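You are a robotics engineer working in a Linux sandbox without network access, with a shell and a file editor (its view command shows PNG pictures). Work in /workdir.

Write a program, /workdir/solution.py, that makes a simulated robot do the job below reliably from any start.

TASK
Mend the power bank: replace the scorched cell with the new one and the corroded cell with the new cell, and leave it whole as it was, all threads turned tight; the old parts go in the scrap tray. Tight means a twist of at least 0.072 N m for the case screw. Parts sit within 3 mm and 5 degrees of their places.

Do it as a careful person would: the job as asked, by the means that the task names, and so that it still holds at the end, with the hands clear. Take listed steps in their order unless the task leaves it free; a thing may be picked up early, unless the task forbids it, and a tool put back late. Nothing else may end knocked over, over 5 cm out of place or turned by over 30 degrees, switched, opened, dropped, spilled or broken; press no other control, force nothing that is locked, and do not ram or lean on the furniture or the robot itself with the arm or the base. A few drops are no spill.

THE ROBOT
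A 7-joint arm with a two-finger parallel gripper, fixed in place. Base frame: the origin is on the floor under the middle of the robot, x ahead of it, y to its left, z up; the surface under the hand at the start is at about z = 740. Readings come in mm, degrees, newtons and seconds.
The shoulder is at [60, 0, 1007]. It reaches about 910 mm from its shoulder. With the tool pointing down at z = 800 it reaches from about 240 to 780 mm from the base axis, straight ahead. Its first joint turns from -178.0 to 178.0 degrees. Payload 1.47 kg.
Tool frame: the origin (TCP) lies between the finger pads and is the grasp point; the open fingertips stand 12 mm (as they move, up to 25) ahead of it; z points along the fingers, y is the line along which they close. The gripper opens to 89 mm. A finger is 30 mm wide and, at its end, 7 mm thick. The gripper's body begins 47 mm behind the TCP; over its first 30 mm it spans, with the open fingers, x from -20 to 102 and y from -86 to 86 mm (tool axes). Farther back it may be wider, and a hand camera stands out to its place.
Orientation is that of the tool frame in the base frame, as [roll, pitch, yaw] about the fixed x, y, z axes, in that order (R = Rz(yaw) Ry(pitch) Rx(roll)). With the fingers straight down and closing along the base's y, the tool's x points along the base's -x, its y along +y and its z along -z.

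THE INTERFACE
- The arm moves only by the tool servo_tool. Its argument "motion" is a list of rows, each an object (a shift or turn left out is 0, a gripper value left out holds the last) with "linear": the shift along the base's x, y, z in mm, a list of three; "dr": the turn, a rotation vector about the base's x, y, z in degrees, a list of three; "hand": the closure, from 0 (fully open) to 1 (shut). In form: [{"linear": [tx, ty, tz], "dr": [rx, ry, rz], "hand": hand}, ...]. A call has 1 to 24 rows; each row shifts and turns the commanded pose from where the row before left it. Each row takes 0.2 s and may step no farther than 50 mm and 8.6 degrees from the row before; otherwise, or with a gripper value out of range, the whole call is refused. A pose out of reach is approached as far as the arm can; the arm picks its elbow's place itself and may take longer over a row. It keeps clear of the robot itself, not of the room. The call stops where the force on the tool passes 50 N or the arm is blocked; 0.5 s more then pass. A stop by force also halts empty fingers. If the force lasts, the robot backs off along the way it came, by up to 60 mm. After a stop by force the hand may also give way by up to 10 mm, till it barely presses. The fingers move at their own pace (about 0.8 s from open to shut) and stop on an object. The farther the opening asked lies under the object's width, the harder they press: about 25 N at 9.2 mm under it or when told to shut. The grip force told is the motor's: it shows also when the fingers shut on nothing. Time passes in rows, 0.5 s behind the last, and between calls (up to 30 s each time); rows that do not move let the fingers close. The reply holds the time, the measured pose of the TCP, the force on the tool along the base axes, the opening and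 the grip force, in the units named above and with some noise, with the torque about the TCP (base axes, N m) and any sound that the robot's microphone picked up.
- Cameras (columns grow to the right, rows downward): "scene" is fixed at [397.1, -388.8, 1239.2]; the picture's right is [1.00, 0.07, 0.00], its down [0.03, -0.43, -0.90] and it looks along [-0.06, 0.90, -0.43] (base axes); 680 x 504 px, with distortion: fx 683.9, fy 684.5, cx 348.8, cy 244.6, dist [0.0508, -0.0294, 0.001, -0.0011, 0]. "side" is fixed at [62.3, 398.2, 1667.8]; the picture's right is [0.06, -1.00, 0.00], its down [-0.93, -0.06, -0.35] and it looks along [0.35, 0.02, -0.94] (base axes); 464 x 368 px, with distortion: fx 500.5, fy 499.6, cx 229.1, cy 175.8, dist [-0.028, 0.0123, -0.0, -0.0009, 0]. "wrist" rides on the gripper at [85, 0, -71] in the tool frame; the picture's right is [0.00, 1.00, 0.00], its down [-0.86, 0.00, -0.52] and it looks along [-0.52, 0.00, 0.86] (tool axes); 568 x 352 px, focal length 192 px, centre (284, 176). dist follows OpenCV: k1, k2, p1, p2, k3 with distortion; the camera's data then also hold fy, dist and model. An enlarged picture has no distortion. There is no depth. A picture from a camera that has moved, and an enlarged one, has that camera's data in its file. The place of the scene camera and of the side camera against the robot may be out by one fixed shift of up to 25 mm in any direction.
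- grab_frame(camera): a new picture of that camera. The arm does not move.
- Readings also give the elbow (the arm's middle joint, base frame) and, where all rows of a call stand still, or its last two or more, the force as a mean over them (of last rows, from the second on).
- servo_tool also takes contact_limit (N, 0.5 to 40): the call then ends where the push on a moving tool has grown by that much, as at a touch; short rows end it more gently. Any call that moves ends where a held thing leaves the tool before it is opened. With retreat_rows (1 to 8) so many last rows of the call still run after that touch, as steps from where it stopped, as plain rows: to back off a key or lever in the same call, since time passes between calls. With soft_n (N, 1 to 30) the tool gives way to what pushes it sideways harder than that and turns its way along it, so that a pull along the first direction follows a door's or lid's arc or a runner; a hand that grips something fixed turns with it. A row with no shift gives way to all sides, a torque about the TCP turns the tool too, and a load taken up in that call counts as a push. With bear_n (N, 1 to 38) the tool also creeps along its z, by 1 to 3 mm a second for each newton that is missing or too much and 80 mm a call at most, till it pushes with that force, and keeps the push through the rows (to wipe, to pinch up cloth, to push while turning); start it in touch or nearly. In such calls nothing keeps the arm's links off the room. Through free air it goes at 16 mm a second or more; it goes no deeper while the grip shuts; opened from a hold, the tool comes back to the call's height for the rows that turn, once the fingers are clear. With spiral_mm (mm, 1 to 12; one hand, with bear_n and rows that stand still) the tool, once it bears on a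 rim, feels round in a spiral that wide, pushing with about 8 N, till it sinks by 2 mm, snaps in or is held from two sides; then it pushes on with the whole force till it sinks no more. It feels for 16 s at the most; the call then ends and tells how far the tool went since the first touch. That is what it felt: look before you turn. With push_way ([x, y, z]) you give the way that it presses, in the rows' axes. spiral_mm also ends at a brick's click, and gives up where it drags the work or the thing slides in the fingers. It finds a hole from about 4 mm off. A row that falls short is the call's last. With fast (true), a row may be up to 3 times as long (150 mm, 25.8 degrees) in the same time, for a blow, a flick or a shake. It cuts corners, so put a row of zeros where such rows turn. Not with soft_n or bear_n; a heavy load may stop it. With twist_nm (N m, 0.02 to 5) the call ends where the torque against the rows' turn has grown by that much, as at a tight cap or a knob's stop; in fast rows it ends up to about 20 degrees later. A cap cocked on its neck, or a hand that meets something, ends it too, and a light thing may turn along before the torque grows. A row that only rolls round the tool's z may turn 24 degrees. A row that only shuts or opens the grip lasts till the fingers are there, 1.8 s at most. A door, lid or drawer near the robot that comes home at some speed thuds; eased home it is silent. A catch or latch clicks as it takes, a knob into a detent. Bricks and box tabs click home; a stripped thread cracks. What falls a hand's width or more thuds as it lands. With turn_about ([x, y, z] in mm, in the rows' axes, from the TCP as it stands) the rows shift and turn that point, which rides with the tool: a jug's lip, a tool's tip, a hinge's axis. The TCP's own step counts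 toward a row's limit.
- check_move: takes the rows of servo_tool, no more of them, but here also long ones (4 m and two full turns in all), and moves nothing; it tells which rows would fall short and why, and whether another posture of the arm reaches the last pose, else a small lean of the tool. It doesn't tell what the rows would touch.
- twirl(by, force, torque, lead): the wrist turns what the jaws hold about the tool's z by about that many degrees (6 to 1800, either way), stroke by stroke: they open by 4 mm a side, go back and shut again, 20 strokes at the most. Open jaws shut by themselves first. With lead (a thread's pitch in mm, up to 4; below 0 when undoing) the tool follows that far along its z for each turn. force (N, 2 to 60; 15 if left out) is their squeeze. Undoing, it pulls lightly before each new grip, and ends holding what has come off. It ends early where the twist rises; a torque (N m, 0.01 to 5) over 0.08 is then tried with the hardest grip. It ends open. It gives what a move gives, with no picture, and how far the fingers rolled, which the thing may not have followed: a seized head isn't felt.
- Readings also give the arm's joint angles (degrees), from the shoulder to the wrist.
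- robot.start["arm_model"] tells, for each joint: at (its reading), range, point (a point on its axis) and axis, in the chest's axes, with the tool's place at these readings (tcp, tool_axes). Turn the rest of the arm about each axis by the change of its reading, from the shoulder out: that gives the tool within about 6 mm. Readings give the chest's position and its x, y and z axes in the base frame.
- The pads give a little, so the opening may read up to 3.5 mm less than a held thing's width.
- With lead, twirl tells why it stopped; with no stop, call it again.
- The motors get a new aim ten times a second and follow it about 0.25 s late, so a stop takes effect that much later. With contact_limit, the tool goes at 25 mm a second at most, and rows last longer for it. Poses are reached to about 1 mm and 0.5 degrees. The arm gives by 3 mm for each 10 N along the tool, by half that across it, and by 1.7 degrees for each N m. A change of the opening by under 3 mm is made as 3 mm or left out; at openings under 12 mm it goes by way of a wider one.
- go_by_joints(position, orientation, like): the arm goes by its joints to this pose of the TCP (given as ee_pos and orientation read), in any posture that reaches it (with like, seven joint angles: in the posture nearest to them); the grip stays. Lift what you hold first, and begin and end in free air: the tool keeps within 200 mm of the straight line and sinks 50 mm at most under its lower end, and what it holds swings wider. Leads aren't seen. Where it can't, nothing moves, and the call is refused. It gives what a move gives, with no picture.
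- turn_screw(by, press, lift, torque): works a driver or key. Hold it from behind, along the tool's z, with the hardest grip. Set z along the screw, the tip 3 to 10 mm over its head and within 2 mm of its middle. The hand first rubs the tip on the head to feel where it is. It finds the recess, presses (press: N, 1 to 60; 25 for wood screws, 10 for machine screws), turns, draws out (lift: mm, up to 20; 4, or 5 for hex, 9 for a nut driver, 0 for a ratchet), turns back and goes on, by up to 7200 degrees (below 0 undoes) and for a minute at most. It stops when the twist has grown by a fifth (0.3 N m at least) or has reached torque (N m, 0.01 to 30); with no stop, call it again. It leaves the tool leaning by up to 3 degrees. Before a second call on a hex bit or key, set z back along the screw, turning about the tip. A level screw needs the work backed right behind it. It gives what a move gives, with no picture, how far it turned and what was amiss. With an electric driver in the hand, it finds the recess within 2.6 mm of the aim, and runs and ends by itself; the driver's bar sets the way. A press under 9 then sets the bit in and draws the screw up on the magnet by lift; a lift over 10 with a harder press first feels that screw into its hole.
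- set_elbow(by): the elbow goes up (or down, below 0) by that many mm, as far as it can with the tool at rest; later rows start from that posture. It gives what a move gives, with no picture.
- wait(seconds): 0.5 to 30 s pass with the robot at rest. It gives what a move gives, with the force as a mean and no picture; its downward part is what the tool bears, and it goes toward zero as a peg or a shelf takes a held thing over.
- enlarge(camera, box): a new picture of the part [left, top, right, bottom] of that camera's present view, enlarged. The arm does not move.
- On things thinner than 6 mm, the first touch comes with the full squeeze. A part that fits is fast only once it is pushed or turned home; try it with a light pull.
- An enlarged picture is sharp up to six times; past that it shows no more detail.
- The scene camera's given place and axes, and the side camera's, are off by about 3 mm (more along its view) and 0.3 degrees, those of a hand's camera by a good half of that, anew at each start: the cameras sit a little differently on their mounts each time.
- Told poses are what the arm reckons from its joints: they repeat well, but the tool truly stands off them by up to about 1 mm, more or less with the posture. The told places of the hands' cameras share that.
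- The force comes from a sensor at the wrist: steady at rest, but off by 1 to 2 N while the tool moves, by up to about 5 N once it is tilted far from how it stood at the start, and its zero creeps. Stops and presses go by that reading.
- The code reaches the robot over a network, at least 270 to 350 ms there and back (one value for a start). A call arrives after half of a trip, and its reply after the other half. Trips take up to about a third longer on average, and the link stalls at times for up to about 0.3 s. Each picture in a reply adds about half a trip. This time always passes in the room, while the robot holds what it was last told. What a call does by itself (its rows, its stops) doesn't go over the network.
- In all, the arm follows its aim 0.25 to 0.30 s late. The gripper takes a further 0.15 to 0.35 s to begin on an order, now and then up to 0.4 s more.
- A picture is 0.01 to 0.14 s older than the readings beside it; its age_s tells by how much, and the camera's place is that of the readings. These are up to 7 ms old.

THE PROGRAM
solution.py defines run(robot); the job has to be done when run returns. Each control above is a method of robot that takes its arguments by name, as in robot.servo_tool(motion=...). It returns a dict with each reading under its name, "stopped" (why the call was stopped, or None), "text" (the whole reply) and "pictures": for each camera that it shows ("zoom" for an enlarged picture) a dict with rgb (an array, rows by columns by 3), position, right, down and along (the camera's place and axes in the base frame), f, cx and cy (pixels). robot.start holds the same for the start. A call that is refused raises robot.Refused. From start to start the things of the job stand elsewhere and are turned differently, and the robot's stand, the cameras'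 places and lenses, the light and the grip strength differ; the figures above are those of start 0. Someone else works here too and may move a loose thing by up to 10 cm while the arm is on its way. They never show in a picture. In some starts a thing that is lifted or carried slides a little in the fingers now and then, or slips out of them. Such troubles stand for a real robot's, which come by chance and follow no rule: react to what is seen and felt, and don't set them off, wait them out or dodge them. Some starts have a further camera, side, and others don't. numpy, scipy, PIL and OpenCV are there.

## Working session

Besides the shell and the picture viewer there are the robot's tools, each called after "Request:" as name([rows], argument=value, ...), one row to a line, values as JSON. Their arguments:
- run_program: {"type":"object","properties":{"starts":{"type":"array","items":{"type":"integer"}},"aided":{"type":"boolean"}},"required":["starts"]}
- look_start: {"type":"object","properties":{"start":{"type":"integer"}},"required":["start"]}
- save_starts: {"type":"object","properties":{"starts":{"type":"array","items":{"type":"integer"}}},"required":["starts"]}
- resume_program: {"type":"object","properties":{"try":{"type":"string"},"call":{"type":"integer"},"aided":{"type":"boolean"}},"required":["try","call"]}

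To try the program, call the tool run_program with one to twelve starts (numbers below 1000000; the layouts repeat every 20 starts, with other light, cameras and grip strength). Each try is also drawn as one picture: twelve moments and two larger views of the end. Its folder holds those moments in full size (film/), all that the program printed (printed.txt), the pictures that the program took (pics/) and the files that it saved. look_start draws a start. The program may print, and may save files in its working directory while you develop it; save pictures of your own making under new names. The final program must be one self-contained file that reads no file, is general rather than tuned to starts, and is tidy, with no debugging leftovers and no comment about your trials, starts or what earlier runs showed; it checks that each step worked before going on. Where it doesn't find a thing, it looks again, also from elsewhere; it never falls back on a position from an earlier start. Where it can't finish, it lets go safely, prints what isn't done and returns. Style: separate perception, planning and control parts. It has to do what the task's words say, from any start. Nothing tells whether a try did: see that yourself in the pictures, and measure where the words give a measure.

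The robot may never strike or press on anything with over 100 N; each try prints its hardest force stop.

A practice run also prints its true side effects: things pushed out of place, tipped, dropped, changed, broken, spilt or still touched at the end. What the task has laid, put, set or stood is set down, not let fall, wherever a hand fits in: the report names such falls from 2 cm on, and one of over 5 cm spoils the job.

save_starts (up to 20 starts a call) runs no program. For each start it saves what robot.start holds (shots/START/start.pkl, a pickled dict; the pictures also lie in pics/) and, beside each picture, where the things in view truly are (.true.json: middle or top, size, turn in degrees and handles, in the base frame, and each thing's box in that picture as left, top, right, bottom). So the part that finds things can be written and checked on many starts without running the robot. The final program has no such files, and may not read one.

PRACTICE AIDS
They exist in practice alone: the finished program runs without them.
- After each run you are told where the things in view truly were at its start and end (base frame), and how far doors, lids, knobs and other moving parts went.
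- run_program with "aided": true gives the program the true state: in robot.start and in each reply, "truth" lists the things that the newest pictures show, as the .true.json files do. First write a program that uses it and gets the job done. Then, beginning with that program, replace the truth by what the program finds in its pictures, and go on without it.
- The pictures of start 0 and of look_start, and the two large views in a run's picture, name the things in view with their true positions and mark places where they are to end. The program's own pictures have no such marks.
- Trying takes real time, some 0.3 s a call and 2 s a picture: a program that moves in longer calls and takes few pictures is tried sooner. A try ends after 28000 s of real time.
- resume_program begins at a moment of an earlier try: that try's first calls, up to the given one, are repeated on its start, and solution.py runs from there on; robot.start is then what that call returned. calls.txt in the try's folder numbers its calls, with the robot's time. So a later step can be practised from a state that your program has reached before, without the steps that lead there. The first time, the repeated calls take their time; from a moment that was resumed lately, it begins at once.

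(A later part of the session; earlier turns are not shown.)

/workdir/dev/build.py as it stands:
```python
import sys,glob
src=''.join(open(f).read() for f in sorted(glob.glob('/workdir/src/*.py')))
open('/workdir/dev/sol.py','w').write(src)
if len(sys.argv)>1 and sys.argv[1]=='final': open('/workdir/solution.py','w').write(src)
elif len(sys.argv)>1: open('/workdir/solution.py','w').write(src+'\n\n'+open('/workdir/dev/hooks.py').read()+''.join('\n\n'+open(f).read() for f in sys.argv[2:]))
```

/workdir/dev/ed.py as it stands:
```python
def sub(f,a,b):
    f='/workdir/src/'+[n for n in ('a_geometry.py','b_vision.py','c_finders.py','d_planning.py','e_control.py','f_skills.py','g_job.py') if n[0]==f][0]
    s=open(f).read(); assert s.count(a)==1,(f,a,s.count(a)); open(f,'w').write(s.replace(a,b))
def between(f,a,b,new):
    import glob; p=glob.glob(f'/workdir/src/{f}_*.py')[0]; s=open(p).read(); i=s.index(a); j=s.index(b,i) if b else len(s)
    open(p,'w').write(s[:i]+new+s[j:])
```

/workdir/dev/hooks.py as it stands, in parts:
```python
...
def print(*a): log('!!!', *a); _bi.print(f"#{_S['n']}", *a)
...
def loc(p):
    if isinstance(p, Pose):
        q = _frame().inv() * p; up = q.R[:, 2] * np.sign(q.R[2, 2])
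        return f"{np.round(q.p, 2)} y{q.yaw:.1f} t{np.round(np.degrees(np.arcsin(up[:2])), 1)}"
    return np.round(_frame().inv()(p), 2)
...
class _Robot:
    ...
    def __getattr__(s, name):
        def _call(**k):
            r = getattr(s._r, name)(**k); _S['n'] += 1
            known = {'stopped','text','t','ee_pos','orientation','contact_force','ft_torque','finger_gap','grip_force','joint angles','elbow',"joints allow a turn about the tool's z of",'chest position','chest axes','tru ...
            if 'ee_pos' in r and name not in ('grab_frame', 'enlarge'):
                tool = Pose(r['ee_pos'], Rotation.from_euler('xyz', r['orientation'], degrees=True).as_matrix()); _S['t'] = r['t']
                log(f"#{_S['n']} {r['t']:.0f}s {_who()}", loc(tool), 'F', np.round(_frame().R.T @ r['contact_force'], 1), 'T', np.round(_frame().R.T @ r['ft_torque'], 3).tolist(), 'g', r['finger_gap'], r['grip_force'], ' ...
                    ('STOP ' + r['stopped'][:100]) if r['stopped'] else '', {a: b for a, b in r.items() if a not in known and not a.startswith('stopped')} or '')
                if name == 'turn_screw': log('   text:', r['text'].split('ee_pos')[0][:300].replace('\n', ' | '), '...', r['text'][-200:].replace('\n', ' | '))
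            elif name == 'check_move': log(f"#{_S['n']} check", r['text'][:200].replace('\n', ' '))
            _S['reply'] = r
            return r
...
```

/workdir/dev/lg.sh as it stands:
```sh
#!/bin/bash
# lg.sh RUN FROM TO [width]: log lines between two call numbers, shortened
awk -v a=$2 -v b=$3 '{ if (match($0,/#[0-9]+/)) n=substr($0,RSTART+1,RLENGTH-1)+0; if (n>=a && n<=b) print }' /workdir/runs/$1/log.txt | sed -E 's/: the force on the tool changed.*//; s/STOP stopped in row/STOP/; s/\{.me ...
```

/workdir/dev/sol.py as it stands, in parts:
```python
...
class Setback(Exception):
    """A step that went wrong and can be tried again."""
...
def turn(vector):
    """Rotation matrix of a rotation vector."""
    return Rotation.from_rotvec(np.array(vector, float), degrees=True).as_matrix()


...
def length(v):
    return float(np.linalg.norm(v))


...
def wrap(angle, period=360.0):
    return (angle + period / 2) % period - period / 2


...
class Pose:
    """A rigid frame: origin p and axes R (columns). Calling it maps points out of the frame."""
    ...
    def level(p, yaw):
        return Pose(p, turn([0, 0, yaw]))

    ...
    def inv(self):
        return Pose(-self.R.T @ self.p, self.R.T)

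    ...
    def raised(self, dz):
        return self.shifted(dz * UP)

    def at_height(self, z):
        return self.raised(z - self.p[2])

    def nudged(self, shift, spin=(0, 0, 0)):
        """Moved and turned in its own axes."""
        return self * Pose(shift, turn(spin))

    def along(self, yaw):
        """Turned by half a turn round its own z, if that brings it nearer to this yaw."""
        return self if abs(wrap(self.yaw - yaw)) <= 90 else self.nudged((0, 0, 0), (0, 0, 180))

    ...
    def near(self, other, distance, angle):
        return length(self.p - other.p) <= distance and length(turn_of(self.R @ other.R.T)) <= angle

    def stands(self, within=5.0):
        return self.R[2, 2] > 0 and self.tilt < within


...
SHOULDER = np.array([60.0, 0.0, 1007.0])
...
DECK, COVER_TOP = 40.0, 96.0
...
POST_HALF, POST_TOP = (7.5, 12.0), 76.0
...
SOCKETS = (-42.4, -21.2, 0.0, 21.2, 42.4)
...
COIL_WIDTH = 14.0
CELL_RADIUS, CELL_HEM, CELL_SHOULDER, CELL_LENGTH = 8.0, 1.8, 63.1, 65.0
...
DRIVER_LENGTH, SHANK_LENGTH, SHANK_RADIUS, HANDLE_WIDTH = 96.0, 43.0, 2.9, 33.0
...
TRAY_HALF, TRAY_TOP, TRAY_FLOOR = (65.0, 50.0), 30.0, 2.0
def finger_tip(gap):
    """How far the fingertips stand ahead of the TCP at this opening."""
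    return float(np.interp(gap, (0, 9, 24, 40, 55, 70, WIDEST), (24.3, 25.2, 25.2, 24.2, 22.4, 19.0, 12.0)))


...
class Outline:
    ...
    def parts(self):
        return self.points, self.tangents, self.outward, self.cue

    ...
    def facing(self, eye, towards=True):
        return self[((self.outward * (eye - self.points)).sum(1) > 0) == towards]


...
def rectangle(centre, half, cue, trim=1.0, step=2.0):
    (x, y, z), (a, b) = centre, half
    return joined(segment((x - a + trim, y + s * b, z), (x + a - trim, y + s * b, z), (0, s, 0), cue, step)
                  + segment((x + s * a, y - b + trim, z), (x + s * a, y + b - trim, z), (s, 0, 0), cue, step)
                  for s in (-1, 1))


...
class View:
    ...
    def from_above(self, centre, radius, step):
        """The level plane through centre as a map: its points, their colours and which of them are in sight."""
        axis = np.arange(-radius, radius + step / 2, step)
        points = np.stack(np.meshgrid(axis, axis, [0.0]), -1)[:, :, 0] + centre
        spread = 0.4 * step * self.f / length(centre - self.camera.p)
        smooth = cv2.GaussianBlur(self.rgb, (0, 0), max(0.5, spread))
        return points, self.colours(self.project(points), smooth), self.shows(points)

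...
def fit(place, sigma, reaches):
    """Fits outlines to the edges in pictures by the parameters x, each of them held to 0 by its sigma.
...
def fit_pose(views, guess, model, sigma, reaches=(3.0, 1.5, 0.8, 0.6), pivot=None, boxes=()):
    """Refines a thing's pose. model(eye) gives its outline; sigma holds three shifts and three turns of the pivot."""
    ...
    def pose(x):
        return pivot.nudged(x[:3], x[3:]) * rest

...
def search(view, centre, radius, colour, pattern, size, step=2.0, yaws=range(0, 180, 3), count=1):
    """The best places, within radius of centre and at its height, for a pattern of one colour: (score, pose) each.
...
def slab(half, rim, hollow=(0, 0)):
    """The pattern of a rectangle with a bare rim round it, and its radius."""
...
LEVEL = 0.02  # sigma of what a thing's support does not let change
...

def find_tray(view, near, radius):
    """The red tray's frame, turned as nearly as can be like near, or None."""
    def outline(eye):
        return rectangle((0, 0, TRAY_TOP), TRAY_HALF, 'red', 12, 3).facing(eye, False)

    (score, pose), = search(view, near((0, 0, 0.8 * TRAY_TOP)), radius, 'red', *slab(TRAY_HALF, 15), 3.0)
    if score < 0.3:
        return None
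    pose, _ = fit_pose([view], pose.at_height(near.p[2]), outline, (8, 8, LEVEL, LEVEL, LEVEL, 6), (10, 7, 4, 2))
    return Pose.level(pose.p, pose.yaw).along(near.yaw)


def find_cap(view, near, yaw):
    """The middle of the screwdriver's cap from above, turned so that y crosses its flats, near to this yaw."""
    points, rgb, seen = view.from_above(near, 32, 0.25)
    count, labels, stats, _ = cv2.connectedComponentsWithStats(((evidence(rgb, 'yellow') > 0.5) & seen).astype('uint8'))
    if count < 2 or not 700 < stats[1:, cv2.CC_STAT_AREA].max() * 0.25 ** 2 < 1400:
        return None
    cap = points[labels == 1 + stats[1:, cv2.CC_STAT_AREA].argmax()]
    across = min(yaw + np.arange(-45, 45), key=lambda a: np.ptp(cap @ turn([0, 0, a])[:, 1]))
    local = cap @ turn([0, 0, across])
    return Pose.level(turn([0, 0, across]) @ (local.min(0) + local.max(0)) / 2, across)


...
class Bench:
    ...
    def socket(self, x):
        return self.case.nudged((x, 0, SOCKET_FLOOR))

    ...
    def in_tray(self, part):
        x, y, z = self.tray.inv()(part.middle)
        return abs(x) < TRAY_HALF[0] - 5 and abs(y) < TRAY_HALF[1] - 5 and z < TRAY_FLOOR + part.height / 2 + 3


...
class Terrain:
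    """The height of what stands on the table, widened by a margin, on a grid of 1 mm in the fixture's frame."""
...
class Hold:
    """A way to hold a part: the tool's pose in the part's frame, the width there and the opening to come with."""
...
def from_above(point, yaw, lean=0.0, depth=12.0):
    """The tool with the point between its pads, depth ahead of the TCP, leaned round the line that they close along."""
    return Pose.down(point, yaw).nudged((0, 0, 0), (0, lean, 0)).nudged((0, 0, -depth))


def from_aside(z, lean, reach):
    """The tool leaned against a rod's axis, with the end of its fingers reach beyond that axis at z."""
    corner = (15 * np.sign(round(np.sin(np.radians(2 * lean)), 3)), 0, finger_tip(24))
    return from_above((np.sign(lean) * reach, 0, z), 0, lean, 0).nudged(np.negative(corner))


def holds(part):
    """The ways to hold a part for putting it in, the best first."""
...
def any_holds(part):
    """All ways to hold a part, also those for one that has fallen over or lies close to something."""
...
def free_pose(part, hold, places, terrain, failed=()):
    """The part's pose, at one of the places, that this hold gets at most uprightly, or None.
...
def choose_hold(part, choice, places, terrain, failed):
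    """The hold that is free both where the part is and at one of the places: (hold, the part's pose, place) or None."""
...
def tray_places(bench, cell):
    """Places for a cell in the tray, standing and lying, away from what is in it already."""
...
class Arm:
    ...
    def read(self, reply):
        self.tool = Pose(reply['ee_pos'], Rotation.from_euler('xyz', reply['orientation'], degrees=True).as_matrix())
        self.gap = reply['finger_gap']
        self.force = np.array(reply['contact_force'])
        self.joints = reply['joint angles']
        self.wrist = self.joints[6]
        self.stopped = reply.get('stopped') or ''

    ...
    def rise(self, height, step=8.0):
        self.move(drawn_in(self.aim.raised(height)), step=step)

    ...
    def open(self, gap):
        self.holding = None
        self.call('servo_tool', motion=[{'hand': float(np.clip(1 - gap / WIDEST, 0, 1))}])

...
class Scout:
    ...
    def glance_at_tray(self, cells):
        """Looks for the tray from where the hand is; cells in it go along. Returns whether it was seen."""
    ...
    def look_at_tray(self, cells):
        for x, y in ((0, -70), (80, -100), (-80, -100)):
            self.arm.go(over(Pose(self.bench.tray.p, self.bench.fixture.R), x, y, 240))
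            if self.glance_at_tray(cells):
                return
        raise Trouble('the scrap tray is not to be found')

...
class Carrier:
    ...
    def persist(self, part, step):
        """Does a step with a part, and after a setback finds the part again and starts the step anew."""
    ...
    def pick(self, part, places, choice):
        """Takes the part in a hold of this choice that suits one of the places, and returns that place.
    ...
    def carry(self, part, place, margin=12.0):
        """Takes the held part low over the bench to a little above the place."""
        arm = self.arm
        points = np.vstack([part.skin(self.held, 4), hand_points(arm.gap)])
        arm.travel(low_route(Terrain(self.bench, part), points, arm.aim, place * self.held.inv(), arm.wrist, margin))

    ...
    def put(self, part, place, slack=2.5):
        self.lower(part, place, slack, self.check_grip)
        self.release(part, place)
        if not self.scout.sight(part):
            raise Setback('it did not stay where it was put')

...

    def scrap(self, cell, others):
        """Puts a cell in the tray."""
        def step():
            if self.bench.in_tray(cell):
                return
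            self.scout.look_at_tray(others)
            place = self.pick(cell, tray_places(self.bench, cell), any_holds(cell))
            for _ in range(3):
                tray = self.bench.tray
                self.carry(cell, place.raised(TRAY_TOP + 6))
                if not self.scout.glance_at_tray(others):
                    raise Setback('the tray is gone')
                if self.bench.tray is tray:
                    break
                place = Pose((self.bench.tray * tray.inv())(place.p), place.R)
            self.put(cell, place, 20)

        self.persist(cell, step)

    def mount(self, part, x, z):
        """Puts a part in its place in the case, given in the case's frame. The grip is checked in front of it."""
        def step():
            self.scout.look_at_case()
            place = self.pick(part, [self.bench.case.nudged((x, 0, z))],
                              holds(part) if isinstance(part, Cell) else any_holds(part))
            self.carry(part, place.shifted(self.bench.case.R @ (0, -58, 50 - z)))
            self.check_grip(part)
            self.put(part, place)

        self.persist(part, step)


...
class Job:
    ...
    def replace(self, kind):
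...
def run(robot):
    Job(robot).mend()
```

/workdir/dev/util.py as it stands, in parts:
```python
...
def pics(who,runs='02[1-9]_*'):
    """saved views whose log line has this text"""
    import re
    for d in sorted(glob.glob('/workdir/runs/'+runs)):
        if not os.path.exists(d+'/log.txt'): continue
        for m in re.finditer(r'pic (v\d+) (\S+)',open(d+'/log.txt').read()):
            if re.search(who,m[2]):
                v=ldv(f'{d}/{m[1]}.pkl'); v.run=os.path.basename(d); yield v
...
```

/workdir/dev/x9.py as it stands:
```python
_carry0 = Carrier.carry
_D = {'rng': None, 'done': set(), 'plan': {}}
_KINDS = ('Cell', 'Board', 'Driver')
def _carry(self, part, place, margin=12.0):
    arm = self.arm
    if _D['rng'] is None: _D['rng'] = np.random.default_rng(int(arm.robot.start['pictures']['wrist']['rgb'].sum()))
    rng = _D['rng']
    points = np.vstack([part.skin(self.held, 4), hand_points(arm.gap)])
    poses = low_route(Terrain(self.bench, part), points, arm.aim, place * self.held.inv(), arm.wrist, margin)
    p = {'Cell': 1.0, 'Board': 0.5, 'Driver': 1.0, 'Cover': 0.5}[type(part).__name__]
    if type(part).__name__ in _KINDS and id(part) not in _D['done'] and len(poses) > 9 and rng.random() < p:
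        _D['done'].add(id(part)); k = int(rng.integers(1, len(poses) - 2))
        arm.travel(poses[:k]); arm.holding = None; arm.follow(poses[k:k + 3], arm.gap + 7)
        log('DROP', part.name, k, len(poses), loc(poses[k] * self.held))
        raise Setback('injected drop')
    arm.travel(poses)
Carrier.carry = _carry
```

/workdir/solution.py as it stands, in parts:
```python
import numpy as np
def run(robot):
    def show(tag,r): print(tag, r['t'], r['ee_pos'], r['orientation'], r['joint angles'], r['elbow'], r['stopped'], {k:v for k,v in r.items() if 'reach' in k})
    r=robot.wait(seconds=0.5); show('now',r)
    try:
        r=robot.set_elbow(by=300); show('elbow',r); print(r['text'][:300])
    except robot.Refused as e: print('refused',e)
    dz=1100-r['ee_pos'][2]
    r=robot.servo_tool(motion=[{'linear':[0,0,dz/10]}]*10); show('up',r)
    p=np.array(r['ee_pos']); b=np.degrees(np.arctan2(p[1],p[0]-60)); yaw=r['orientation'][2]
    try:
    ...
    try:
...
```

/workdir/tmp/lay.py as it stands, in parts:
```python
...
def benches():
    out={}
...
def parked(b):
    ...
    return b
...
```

View /workdir/tmp/a.png

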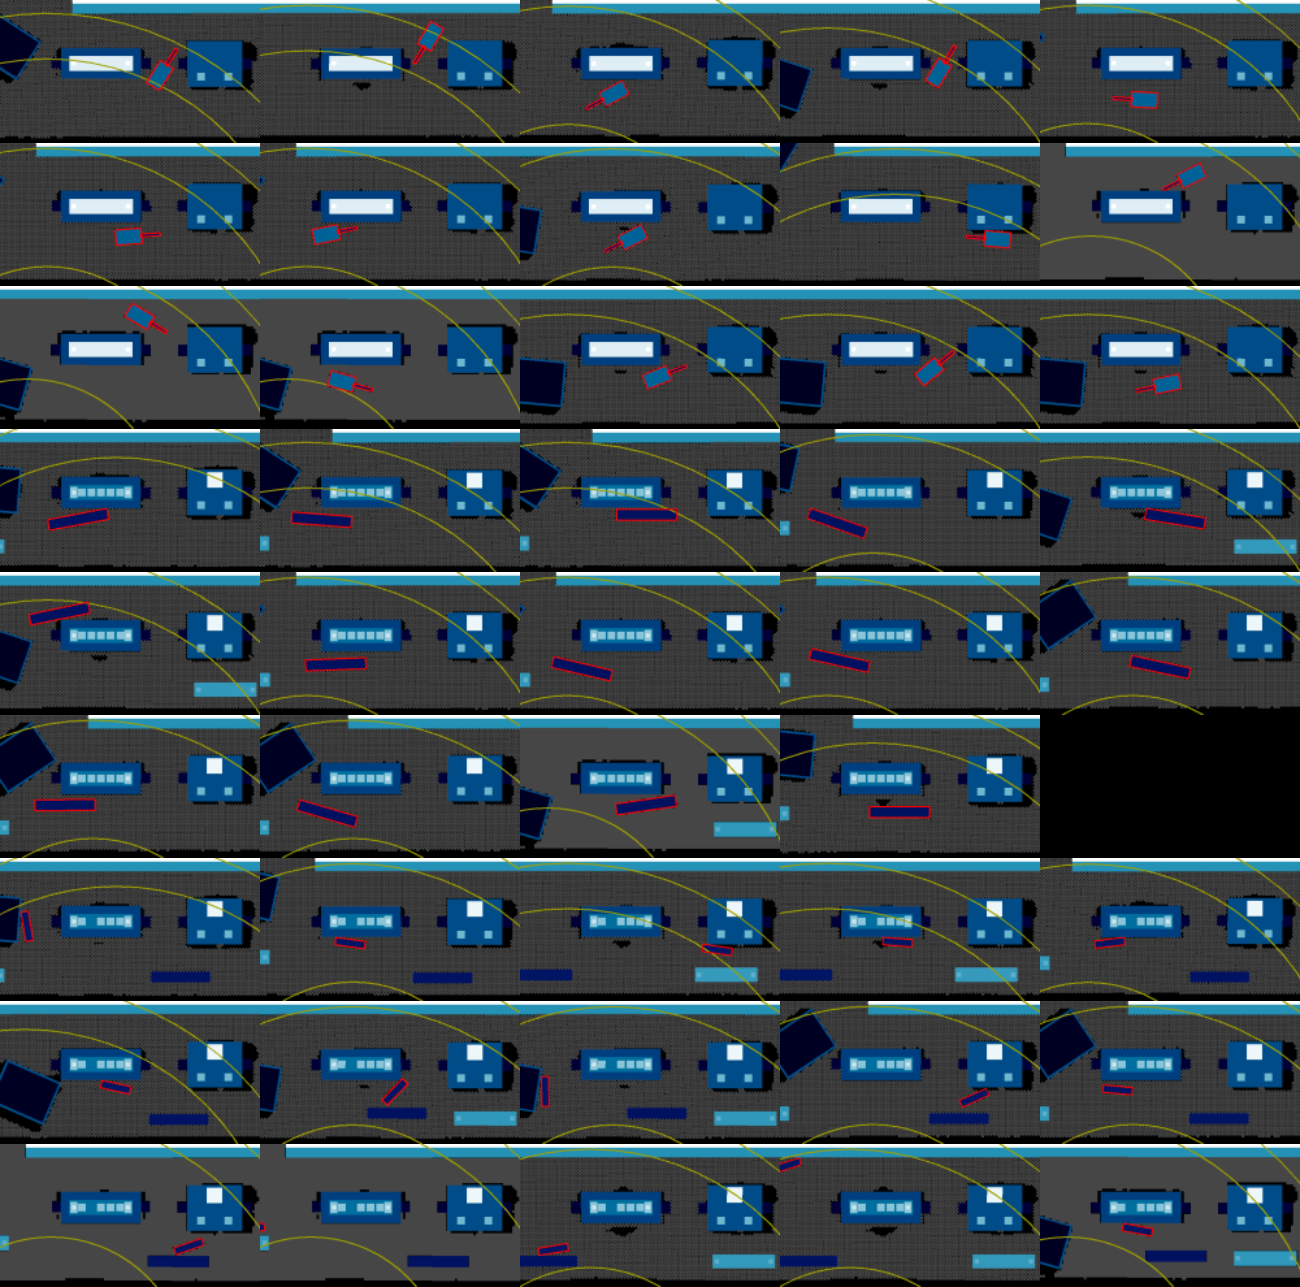

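```bash
cd /workdir && cat > tmp/e2.py <<'E'
import sys; sys.path.insert(0,'/workdir/dev')
from ed import *
between('d','def any_holds','def is_free','''def any_holds(part):
    """All ways to hold a part, also those for one that has fallen over or lies close to something."""
    slants = [way * lean for lean in (45, 60, 30, 75, 90) for way in (-1, 1)]
    if isinstance(part, Board):
        return holds(part) + [Hold(from_above((0, y, 16.3 + lean / 4), yaw, lean), COIL_WIDTH, 8)
                              for lean in (0, 15) for y in (0, 7, -7) for yaw in (90, -90)]
    if isinstance(part, Driver):
        return holds(part) + [Hold(from_aside(z, lean, reach), HANDLE_WIDTH, room) for z, reach, room
                              in ((72, 12, 20), (72, 6, 8), (86, 6, 8), (56, 6, 8)) for lean in slants]
    if isinstance(part, Cell):
        middle = CELL_LENGTH / 2
        sides = [Hold(from_aside(middle + end * z, wrap(lean + 90 - 90 * end), reach), 2 * CELL_RADIUS, room)
                 for z, reach, room in ((15.5, 5.8, 12), (15.5, 5.8, 6), (0, 2.2, 6), (30, 5.8, 6))
                 for end in (1, -1) for lean in slants]
        ends = [Hold(Pose((0, 0, middle), turn([way, 0, 0])).nudged((x, 0, reach - finger_tip(CELL_LENGTH))),
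                     CELL_LENGTH, room)
                for reach, room in ((5.5, 12), (2.2, 6)) for x in (0, 12, -12) for way in (90, -90)]
        return holds(part) + sides + ends
    return holds(part)


def spins(part, pose):
    """The poses that are the same as this one for the part; the standing screwdriver is gripped by its flats."""
    step = 360 if not isinstance(part, Rod) else 90 if isinstance(part, Driver) and part.pose.stands(20) else 15
    return [pose.nudged((0, 0, 0), (0, 0, angle))
            for angle in sorted(wrap(np.arange(0, 360, step)), key=lambda a: (a % 90 > 0, abs(a)))]


''')
E
python3 tmp/e2.py; python3 dev/build.py; python3 - <<'E'
import sys; sys.path.insert(0,'/workdir/dev')
from sol import *
p=from_above((0,0,0),90,15); print(p((85,0,-71)), p.R[:,2])
E
(python3 tmp/mc.py board 6; python3 tmp/mc.py driver 6) & python3 tmp/mc.py cell 10; wait; python3 -c "
import cv2,numpy as np
cv2.imwrite('/workdir/tmp/a.png',np.vstack([cv2.imread(f'/workdir/tmp/mc_{k}.png')[:286] for k in ('driver','board','cell')]))"
```

```text
[9.48329203e-16 6.06217145e+01 1.02171462e+02] [ 1.75761170e-16  2.58819045e-01 -9.65925826e-01]
board 114 {'direct room12 w14': 83, 'direct room8 w14': 30, 'none': 1} 0.0s each
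driver 114 {'direct room8 w33': 15, 'direct room20 w33': 89, 'stop room8 w33': 4, 'none': 4, 'stop room20 w33': 2} 0.2s each
cell 190 {'direct room6 w16': 7, 'direct room12 w16': 121, 'none': 14, 'direct room12 w65': 46, 'direct room6 w65': 2} 0.5s each
```

```bash
cd /workdir && cat > tmp/e3.py <<'E'
import sys; sys.path.insert(0,'/workdir/dev')
from ed import *
sub('d','''        ends = [Hold(Pose((0, 0, middle), turn([way, 0, 0])).nudged((x, 0, reach - finger_tip(CELL_LENGTH))),
                     CELL_LENGTH, room)
                for reach, room in ((5.5, 12), (2.2, 6)) for x in (0, 12, -12) for way in (90, -90)]
''','''        ends = [Hold(Pose((0, 0, middle), turn([way, 0, 0])).nudged((x, 0, reach - finger_tip(CELL_LENGTH)), (0, 0, skew)),
                     CELL_LENGTH, room)
                for reach, room, skew in ((5.5, 12, 0), (2.2, 6, 0), (2.2, 8, 8), (2.2, 8, -8))
                for x in (0, 12, -12) for way in (90, -90)]
''')
E
python3 tmp/e3.py; python3 dev/build.py; python3 tmp/mc.py cell 10; cp tmp/mc_cell.png tmp/a.png
```

```text
cell 190 {'direct room6 w16': 6, 'direct room12 w16': 121, 'direct room8 w65': 10, 'direct room12 w65': 46, 'none': 5, 'direct room6 w65': 2} 0.5s each
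```

View /workdir/tmp/a.png

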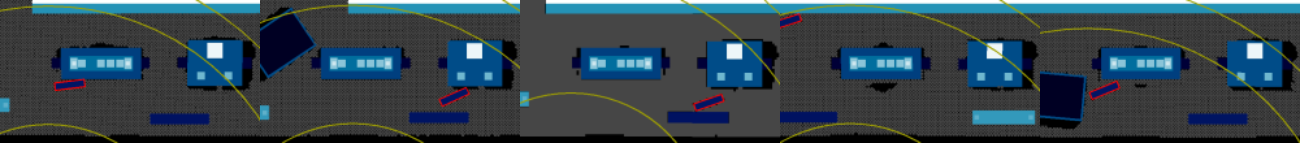

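```bash
cd /workdir && grep -n -B4 -A1 "tray is gone" runs/038_start67/log.txt | cut -c1-190 | head -16; n=$(grep -n "nothing bears" runs/038_start71/log.txt | head -1 | cut -d: -f1); sed -n "$((n-45)),$((n+30))p" runs/038_start71/log.txt | grep -v "circle<" | sed -E 's/ T \[[^]]*\]//; s/ +/ /g' | cut -c1-170
```

```text
290-#230 516s scrap<replace [-253.29  133.52   69.  ] y53.9 t[0.1 0. ] F [ 0.2  0.1 -0.6] T [-0.028, 0.028, 0.01] g 16.0 28.1 q7 64  
291-  #231 pic v040 glance_at_tray<scrap<replace f 192
292-  search find_tray<glance_at_tray<scrap v040 [(0.29, '[-272.95   46.1    24.  ] y51.1 t[0. 0.]')]
293-  > find_tray None
294:!!! The scorched cell: the tray is gone.
295-#232 523s let_go<scrap<replace [-55.79 -43.99  95.3 ] y53.5 t[-0.  0.] F [ 0.5  0.1 -0.4] T [-0.007, 0.064, 0.0] g 16.0 28.3 q7 26  
 fit find_resting<hunt<with_driver ['v210', 'v211', 'v212', 'v213'] x [ 0.49 -1.67 0. -0. 0. -4.92] share 0.14
 > find_resting None
 > spots [(-0.82, [217.0, -72.0, 21.0]), (-0.88, [214.0, -4.0, 55.0]), (-0.9, [206.0, -14.0, 51.0])]
 > fallen None [0.02, 0.12]
 > spots [(0.74, [12.0, -124.0, 19.0]), (-0.01, [-19.0, -99.0, 34.0])]
 > fallen ('[-23.77 -94.74 7.77] y-41.8 t[ 49.2 -39.9]', [299.0, 196.0, 754.0], [0.76, -0.64, 0.13]) [0.99, 0.65]
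 > choose_hold [('hold', array([16.4, 0. , 79.2]), 45), '[-23.77 -94.74 7.77] y138.2 t[ 49.2 -39.9]', '[250.49 26.98 3.99] y9.9 t[0. 0.]']
#906 2222s go<take<pick [ 51.02 -157.33 80.6 ] y139.5 t[ 28. -23.2] F [1.3 1.3 0.9] g 52.8 0.1 q7 43 
#907 2223s take<pick<with_driver [ 50.88 -157.33 80.8 ] y139.5 t[ 28. -23.2] F [1.3 1.3 0.9] g 52.8 0.1 q7 43 
#908 2227s take<pick<with_driver [ 35.61 -145.31 36.8 ] y139.5 t[ 28. -23.2] F [1.6 1.2 0.8] g 52.8 0.1 q7 42 
#909 2228s take<pick<with_driver [ 34.98 -144.1 34.3 ] y139.5 t[ 28. -23.2] F [1.7 1.1 0.5] g 52.8 0.1 q7 41 
#910 2230s open<shut<grasp [ 34.98 -144.25 34.3 ] y139.5 t[ 27.9 -23.2] F [1.6 1. 0.6] g 35.6 23.8 q7 41 
#911 2232s rise<take<pick [ 34.62 -144.46 41.6 ] y139.5 t[ 27.9 -23.2] F [ 1.5 1.3 -0.1] g 35.6 23.2 q7 42 
#912 2237s with_driver<do_up [ 121.53 -151.35 79. ] y91.5 t[ 1.3 -7.7] F [ 0.5 0.4 -0.9] g 35.6 23.5 q7 145 {'out of reach, approached as far as the arm can': 'row 18 (ro
#913 2238s with_driver<do_up [ 130.65 -147.18 80.6 ] y86.0 t[ 3.1 -6.2] F [ 0.5 0.4 -0.8] g 35.6 23.5 q7 149 {'out of reach, approached as far as the arm can': 'row 2 (ro
 #914 pic v218 in_hand<check_grip<with_driver f 372
 > held ('[129.64 -98.91 13.67] y82.3 t[ -0.6 -49.6]', 'moved 4.0') [0.99, 0.99, 0.99]
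#915 2244s lower<put_back<with_driver [ 143.99 -201.57 86.2 ] y114.1 t[ 4.7 -1.1] F [ 0.4 0.4 -0.5] g 35.6 23.8 q7 114 {'out of reach, approached as far as the arm can': 
#916 2246s lower<put_back<with_driver [ 151.77 -194.64 87.6 ] y129.7 t[ 3.9 -2.5] F [ 0.8 0.5 -0.8] g 35.6 23.7 q7 98 {'out of reach, approached as far as the arm can': '
#917 2250s lower<put_back<with_driver [ 186.52 -125.71 114.6 ] y-160.3 t[16.1 4.1] F [ 0.9 0.9 -0.2] g 35.6 23.4 q7 30 {'out of reach, approached as far as the arm can': 
#918 2251s lower<put_back<with_driver [ 188.22 -124.72 115.5 ] y-157.3 t[16. 3.8] F [ 0.8 1.1 -0.1] g 35.6 23.2 q7 27 {'out of reach, approached as far as the arm can': '
#919 2253s lower<put_back<with_driver [ 195.01 -112.84 115.1 ] y-141.4 t[20.1 6.2] F [ 1. 1. -0.2] g 35.6 24.4 q7 13 {'out of reach, approached as far as the arm can': 'r
#920 2258s feel<lower<put_back [ 195.15 -113.13 87.6 ] y-141.5 t[20.1 6.1] F [ 1.2 1.3 -0.1] g 35.6 23.3 q7 12 
#921 2261s feel<lower<put_back [ 195.29 -113.69 76.1 ] y-141.5 t[20.1 6.1] F [1.2 1.1 0. ] g 35.6 23.1 q7 12 
!!! The screwdriver: nothing bears it.
#922 2263s let_go<with_driver<do_up [ 193.38 -116.45 72.3 ] y-139.1 t[20.8 6.3] F [1.1 1.1 0. ] g 35.6 23.6 q7 9 {'out of reach, approached as far as the arm can': 'row 3
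#923 2264s let_go<with_driver<do_up [ 191.4 -118.85 73.2 ] y-136.9 t[20.8 6.6] F [1.3 1.2 0. ] g 35.6 23.5 q7 7 {'out of reach, approached as far as the arm can': 'row 1 
#924 2270s feel<let_go<with_driver [ 191.19 -119.49 49.4 ] y-136.9 t[20.8 6.7] F [1.1 1.2 0.3] g 35.6 23.6 q7 7 STOP stopped in row 23: the force on the tool changed by a
#925 2271s open<let_go<with_driver [ 191.26 -119.42 49.5 ] y-136.9 t[20.8 6.6] F [1. 1.3 1. ] g 52.8 0.1 q7 7 
#926 2275s rise<let_go<with_driver [ 190.98 -118.71 145.3 ] y-136.9 t[20.8 6.5] F [1.1 1.1 0.4] g 52.8 0.2 q7 8 
 > spots [(0.41, [174.0, -127.0, 14.0]), (0.07, [162.0, -132.0, 48.0]), (-0.0, [140.0, -152.0, 16.0])]
 fit find_resting<hunt<with_driver ['v223', 'v224', 'v225', 'v226'] x [-0.72 -0.28 0. -0. -0. -0.39] share 0.08
 > find_resting None
 > spots [(-1.0, [53.0, -192.0, 43.0]), (-1.0, [142.0, -120.0, 82.0]), (-1.0, [37.0, -115.0, 35.0])]
 > fallen None [0.2, 0.15]
```

```bash
cd /workdir && python3 - <<'E'
import re,glob,numpy as np
for d in sorted(glob.glob('runs/028*')+glob.glob('runs/038*')):
    L=open(d+'/log.txt').read().split('\n'); last=None; out=[]
    for i,l in enumerate(L):
        m=re.search(r'search find_tray<(\S+) v\d+ \[\(([\d.-]+)',l)
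        if m:
            r=next(x for x in L[i:i+3] if '> find_tray' in x); q=re.search(r'\[([^\]]*)\]',r); p=q and np.array(q[1].split(),float)
            sh=re.search(r'share (\S+)',L[i+1])
            if 'look_at' not in m[1] and 'survey' not in m[1]: out.append(f"{m[2]}/{sh and sh[1]}/{'-' if p is None else round(float(np.linalg.norm(p-last)),1)}")
            elif float(m[2])<0.7: out.append('L'+m[2])
            if p is not None: last=p
    print(d[-2:],*out, end=' | ')
E
```

```text
Traceback (most recent call last):
  File "<stdin>", line 7, in <module>
StopIteration
```

```bash
cd /workdir && python3 - <<'E'
import re,glob,numpy as np
for d in sorted(glob.glob('runs/028*')+glob.glob('runs/038*')):
    L=open(d+'/log.txt').read().split('\n'); last=None; out=[]
    for i,l in enumerate(L):
        m=re.search(r'search find_tray<(\S+) v\d+ \[\(([\d.-]+), .\[([^\]]*)\]',l)
        if m:
            p=np.array(m[3].split(),float); sh=re.search(r'share (\S+)',L[i+1])
            if 'look_at' not in m[1] and 'survey' not in m[1]: out.append(f"{m[2]}/{sh and sh[1]}/{round(float(np.linalg.norm(p-last)),1)}")
            elif float(m[2])<0.7: out.append('L'+m[2])
            last=p
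    print(d[-2:],*out, end=' | ')
E
```

```text
47 0.48/0.86/4.2 0.42/0.94/4.2 | 48 0.57/1.00/3.0 0.51/0.97/3.0 | 49 0.55/0.96/0.0 0.53/0.93/3.0 | 50 L0.35 | 51 0.62/0.90/0.0 L0.68 0.66/0.93/3.0 | 52 0.38/0.95/3.0 0.43/0.92/3.0 | 53 0.48/0.98/3.0 0.46/0.93/3.0 | 54 0.48/1.00/4.2 | 55 0.56/0.42/21.2 0.58/1.00/18.8 0.56/0.97/1.5 0.61/0.94/3.0 | 56 0.58/0.44/19.2 0.6/0.94/17.1 0.6/0.94/1.9 0.6/0.94/1.8 | 57 0.45/0.92/4.2 0.43/0.98/3.0 | 58 0.57/0.94/3.0 0.63/0.94/3.0 | 60 L0.68 | 61 0.68/0.52/24.7 0.42/1.00/27.6 0.66/0.54/27.8 0.45/0.91/6.3 0.46/0.94/0.0 | 62 | 63 0.47/0.86/0.0 | 64 | 65 0.37/0.89/3.0 | 66 | 67 0.53/0.58/20.1 0.29/None/3.3 0.63/0.91/3.1 | 68 | 69 | 70 L0.33 0.77/0.92/0.0 | 71 0.62/0.73/3.0 L0.67 | 
```

```bash
cd /workdir && cat > tmp/e4.py <<'E'
import sys; sys.path.insert(0,'/workdir/dev')
from ed import *
between('c','def find_tray','def find_cap','''def find_tray(view, near, radius):
    """The red tray's frame, at near or within radius of it and turned as nearly as can be like it, or None."""
    def outline(eye):
        return rectangle((0, 0, TRAY_TOP), TRAY_HALF, 'red', 12, 3).facing(eye, False)

    (score, spot), = search(view, near((0, 0, 0.8 * TRAY_TOP)), radius, 'red', *slab(TRAY_HALF, 15), 3.0)
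    fits = [fit_pose([view], guess, outline, (8, 8, LEVEL, LEVEL, LEVEL, 6), (10, 7, 4, 2))
            for guess in (near, spot.at_height(near.p[2]))]
    pose, share = max(fits, key=lambda fit: fit[1])
    return Pose.level(pose.p, pose.yaw).along(near.yaw) if score > 0.2 and share > 0.7 else None


''')
between('f','    def scrap(self','    def mount','''    def scrap(self, cell, others):
        """Puts a cell in the tray, and follows the tray if it has moved meanwhile."""
        def step():
            if bench.in_tray(cell):
                return
            scout.look_at_tray(others)
            place = self.pick(cell, tray_places(bench, cell), any_holds(cell))
            for _ in range(3):
                tray = bench.tray
                self.carry(cell, place.raised(TRAY_TOP + 6))
                if not scout.glance_at_tray(others):
                    self.arm.rise(90, 15)
                    if not scout.glance_at_tray(others):
                        raise Setback('the tray is gone')
                if bench.tray is tray:
                    break
                place = free_pose(cell, self.hold, tray_places(bench, cell), Terrain(bench, cell))
                if place is None:
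                    raise Setback('this grip does not reach into the tray')
            self.put(cell, place, 20)

        bench, scout = self.bench, self.scout
        self.persist(cell, step)

''')
E
python3 tmp/e4.py; python3 dev/build.py; cat > tmp/t9.py <<'E'
import sys; sys.path.insert(0,'/workdir/dev')
from util import *
import sol; from sol import *
f0=sol.fit_pose; S=[]
def fp(*a,**k):
    r=f0(*a,**k); S.append(round(r[1],2)); return r
sol.fit_pose=fp
last=None
for pat in ('028*','038*'):
  for v in pics('glance_at_tray|survey',pat):
    if v.run!=last: print('\n',v.run[-2:],end=' '); last=v.run
    S.clear(); b=v.bench
    if 'survey' in v.who:
        if b.tray: continue
        r=find_tray(v,b.fixture,420); print('S',S[1],r is not None,end='; ')
    else:
        r=find_tray(v,b.tray,130); d=r and round(length(r.p-b.tray.p),1)
        if r is None or d>4 or max(S)<0.85: print('L' if 'look_at' in v.who else 'G',v.name,S,d,end='; ')
E
python3 tmp/t9.py
```

```text
 47 S 1.0 True; 
 48 S 1.0 True; 
 49 S 1.0 True; 
 50 S 0.8 True; L v019 [0.56, 1.0] 28.5; 
 51 S 1.0 True; 
 52 S 1.0 True; G v021 [0.95, 0.95] 4.6; 
 53 S 1.0 True; 
 54 S 1.0 True; 
 55 S 1.0 True; G v021 [0.99, 0.42] 4.1; G v022 [0.41, 1.0] 29.2; 
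 56 S 1.0 True; G v021 [0.94, 0.44] 5.4; G v022 [0.43, 0.94] 30.4; L v029 [1.0, 1.0] 6.7; 
 57 S 1.0 True; 
 58 S 1.0 True; 
 60 S 1.0 True; 
 61 S 1.0 True; L v019 [1.0, 1.0] 5.3; L v029 [1.0, 1.0] 5.4; G v030 [0.9, 0.52] 5.1; G v031 [0.62, 1.0] 21.4; L v045 [0.34, 1.0] 46.2; 
 62 S 1.0 True; 
 63 S 1.0 True; G v035 [0.89, 0.86] 11.0; 
 64 S 1.0 True; 
 65 S 1.0 True; 
 66 S 1.0 True; 
 67 S 1.0 True; G v040 [0.81, 0.81] 1.1; L v049 [0.48, 1.0] 20.7; 
 68 S 1.0 True; 
 69 S 1.0 True; 
 70 S 0.49 False; L v019 [0.61, 1.0] 27.6; 
 71 S 1.0 True; L v112 [1.0, 1.0] 5.5; L v121 [1.0, 1.0] 5.4; L v130 [1.0, 1.0] 4.9; L v139 [1.0, 1.0] 5.1; L v148 [1.0, 1.0] 5.3; L v157 [1.0, 1.0] 5.2; L v166 [1.0, 1.0] 4.9; 
```

```bash
cd /workdir && cat > tmp/t10.py <<'E'
import sys; sys.path.insert(0,'/workdir/tmp')
from lay import *
import time
for k,b in benches().items():
    parked(b); out=[]; t0=time.time()
    def d(plan): return 'NONE' if not plan else f"{(plan[1]*plan[0].tool).tilt:.0f}/{(plan[2]*plan[0].tool).tilt:.0f}@{plan[0].tool((0,0,12))[2]:.0f}"
    for i,j in ((1,7),(3,8)):
        c=b.parts[2+i]; plan=choose_hold(c,any_holds(c),tray_places(b,c),Terrain(b,c),[]); out.append('scrap '+d(plan)+(str(np.round(b.tray.inv()(plan[2].p)[:2])) if plan else ''))
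        if plan: c.pose=plan[2]
        n=b.parts[j]; plan=choose_hold(n,holds(n),[b.socket(SOCKETS[i])],Terrain(b,n),[]); out.append('new '+d(plan))
        if plan: n.pose=plan[2]
    for p,z in ((b.parts[1],POST_TOP),(b.parts[0],DECK)):
        plan=choose_hold(p,any_holds(p),[b.case.raised(z)],Terrain(b,p),[]); out.append(p.name+' '+d(plan)+' r%.0f'%length((p.pose.p-SHOULDER)[:2])); p.pose=plan[2]
    p=b.parts[9]; out.append('drv '+d(choose_hold(p,holds(p),[b.case.nudged((0,0,COVER_TOP+10),(0,0,180))],Terrain(b,p),[])))
    print(k,' | '.join(out),'%.1fs'%(time.time()-t0))
E
python3 tmp/t10.py
```

```text
0 scrap 0/0@48[-22.   0.] | new 0/0@48 | scrap 0/0@48[22.  0.] | new 0/0@48 | board 0/0@16 r388 | cover 0/0@43 r480 | drv 0/0@70 0.8s
1 scrap 0/0@48[-22.   0.] | new 0/0@48 | scrap 0/0@48[22.  0.] | new 0/0@48 | board 0/0@16 r539 | cover 0/0@43 r494 | drv 4/4@70 0.8s
2 scrap 0/0@48[-22.   0.] | new 0/0@48 | scrap 0/0@48[22.  0.] | new 0/0@48 | board 0/0@16 r366 | cover 0/0@43 r435 | drv 0/0@70 0.8s
3 scrap 0/0@48[-22.  -0.] | new 0/0@48 | scrap 0/0@48[22. -0.] | new 0/0@48 | board 0/0@16 r497 | cover 0/0@43 r403 | drv 0/0@70 0.8s
4 scrap 0/0@48[-22.   0.] | new 0/0@48 | scrap 0/0@48[22.  0.] | new 0/0@48 | board 0/0@16 r419 | cover 0/0@43 r542 | drv 0/0@70 0.8s
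5 scrap 0/0@48[-22.  -0.] | new 0/0@48 | scrap 0/0@48[22.  0.] | new 0/0@48 | board 0/0@16 r425 | cover 0/0@43 r375 | drv 0/0@70 0.9s
6 scrap 0/0@48[-22.  -0.] | new 0/0@48 | scrap 0/0@48[22.  0.] | new 0/0@48 | board 0/0@16 r422 | cover 0/0@43 r534 | drv 0/0@70 0.8s
7 scrap 0/0@48[-22.   0.] | new 0/0@48 | scrap 0/0@48[22.  0.] | new 0/0@48 | board 0/0@16 r425 | cover 0/0@43 r367 | drv 0/0@70 0.8s
8 scrap 0/0@48[-22.   0.] | new 0/0@48 | scrap 0/0@48[22. -0.] | new 0/0@48 | board 0/0@16 r495 | cover 0/0@43 r516 | drv 0/0@70 0.8s
9 scrap 0/0@48[-22.   0.] | new 0/0@48 | scrap 0/0@48[22. -0.] | new 0/0@48 | board 0/0@16 r340 | cover 0/0@43 r430 | drv 0/0@70 0.8s
10 scrap 0/0@48[ 38. -24.] | new 0/0@48 | scrap 4/4@48[  0. -24.] | new 0/0@48 | board 0/0@16 r434 | cover 0/0@43 r537 | drv 0/0@70 0.9s
11 scrap 0/0@48[-22.   0.] | new 0/0@48 | scrap 0/0@48[22.  0.] | new 0/0@48 | board 0/0@16 r366 | cover 0/0@43 r411 | drv 0/0@70 0.8s
12 scrap 0/0@48[-22.   0.] | new 0/0@48 | scrap 0/0@48[22.  0.] | new 0/0@48 | board 0/0@16 r373 | cover 0/0@43 r329 | drv 0/0@70 0.9s
13 scrap 0/0@48[-22.   0.] | new 0/0@48 | scrap 0/0@48[22. -0.] | new 0/0@48 | board 0/0@16 r327 | cover 0/0@43 r461 | drv 0/0@70 0.8s
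14 scrap 0/0@48[-22.   0.] | new 0/0@48 | scrap 0/0@48[22.  0.] | new 0/0@48 | board 0/0@16 r351 | cover 0/0@43 r501 | drv 0/0@70 0.8s
15 scrap 0/0@48[-22.  -0.] | new 0/0@48 | scrap 0/0@48[22. -0.] | new 0/0@48 | board 0/0@16 r299 | cover 0/0@43 r430 | drv 0/0@70 0.8s
16 scrap 0/0@48[-22.   0.] | new 0/0@48 | scrap 0/0@48[22.  0.] | new 0/0@48 | board 0/0@16 r461 | cover 0/0@43 r539 | drv 0/0@70 0.8s
17 scrap 0/0@48[-22.   0.] | new 0/0@48 | scrap 0/0@48[22.  0.] | new 0/0@48 | board 0/0@16 r412 | cover 0/0@43 r433 | drv 0/0@70 0.8s
18 scrap 0/0@48[-22.   0.] | new 0/0@48 | scrap 0/0@48[22.  0.] | new 0/0@48 | board 0/0@16 r407 | cover 0/0@43 r478 | drv 0/0@70 0.8s
```

```bash
cd /workdir && sed -i "s/_KINDS = .*/_KINDS = ('Cell', 'Board', 'Driver', 'Cover')/; s/p = {'Cell': 1.0, 'Board': 0.5, 'Driver': 1.0, 'Cover': 0.5}/p = {'Cell': 0.45, 'Board': 0.15, 'Driver': 0.6, 'Cover': 0.12}/" dev/x9.py && python3 - <<'E'
s=open('/workdir/dev/hooks.py').read()
s=s.replace("'q7', round(r['joint angles'][6]),","'q7', round(r['joint angles'][6]), 'q', [round(r['joint angles'][k]) for k in (0, 2, 4)],")
s=s.replace("np.degrees(np.arcsin(up[:2]))","np.degrees(np.arcsin(np.clip(up[:2], -1, 1)))")
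open('/workdir/dev/hooks.py','w').write(s)
E
sed -i 's/s\/ q7 -?\[0-9\]+\/\//s\/ q7 -?[0-9]+( q \\[[^]]*\\])?\/\//' dev/lg.sh; tail -1 dev/lg.sh | cut -c200-; python3 dev/build.py dev dev/x9.py; python3 -c "import ast;ast.parse(open('/workdir/solution.py').read())"
```

```text
in row/STOP/; s/\{.mean force.: (\[[^]]*\])\}/M\1/; s/ T \[[^,]*, [^,]*, ([^]]*)\]/ Tz \1/; s/ +/ /g; s/\[ /[/g; s/ \]/]/g; s/ f [0-9]+ \[568 352\]//; s/view<//; s/ q7 -?[0-9]+( q \[[^]]*\])?//' | cut -c1-${4:-170}
```

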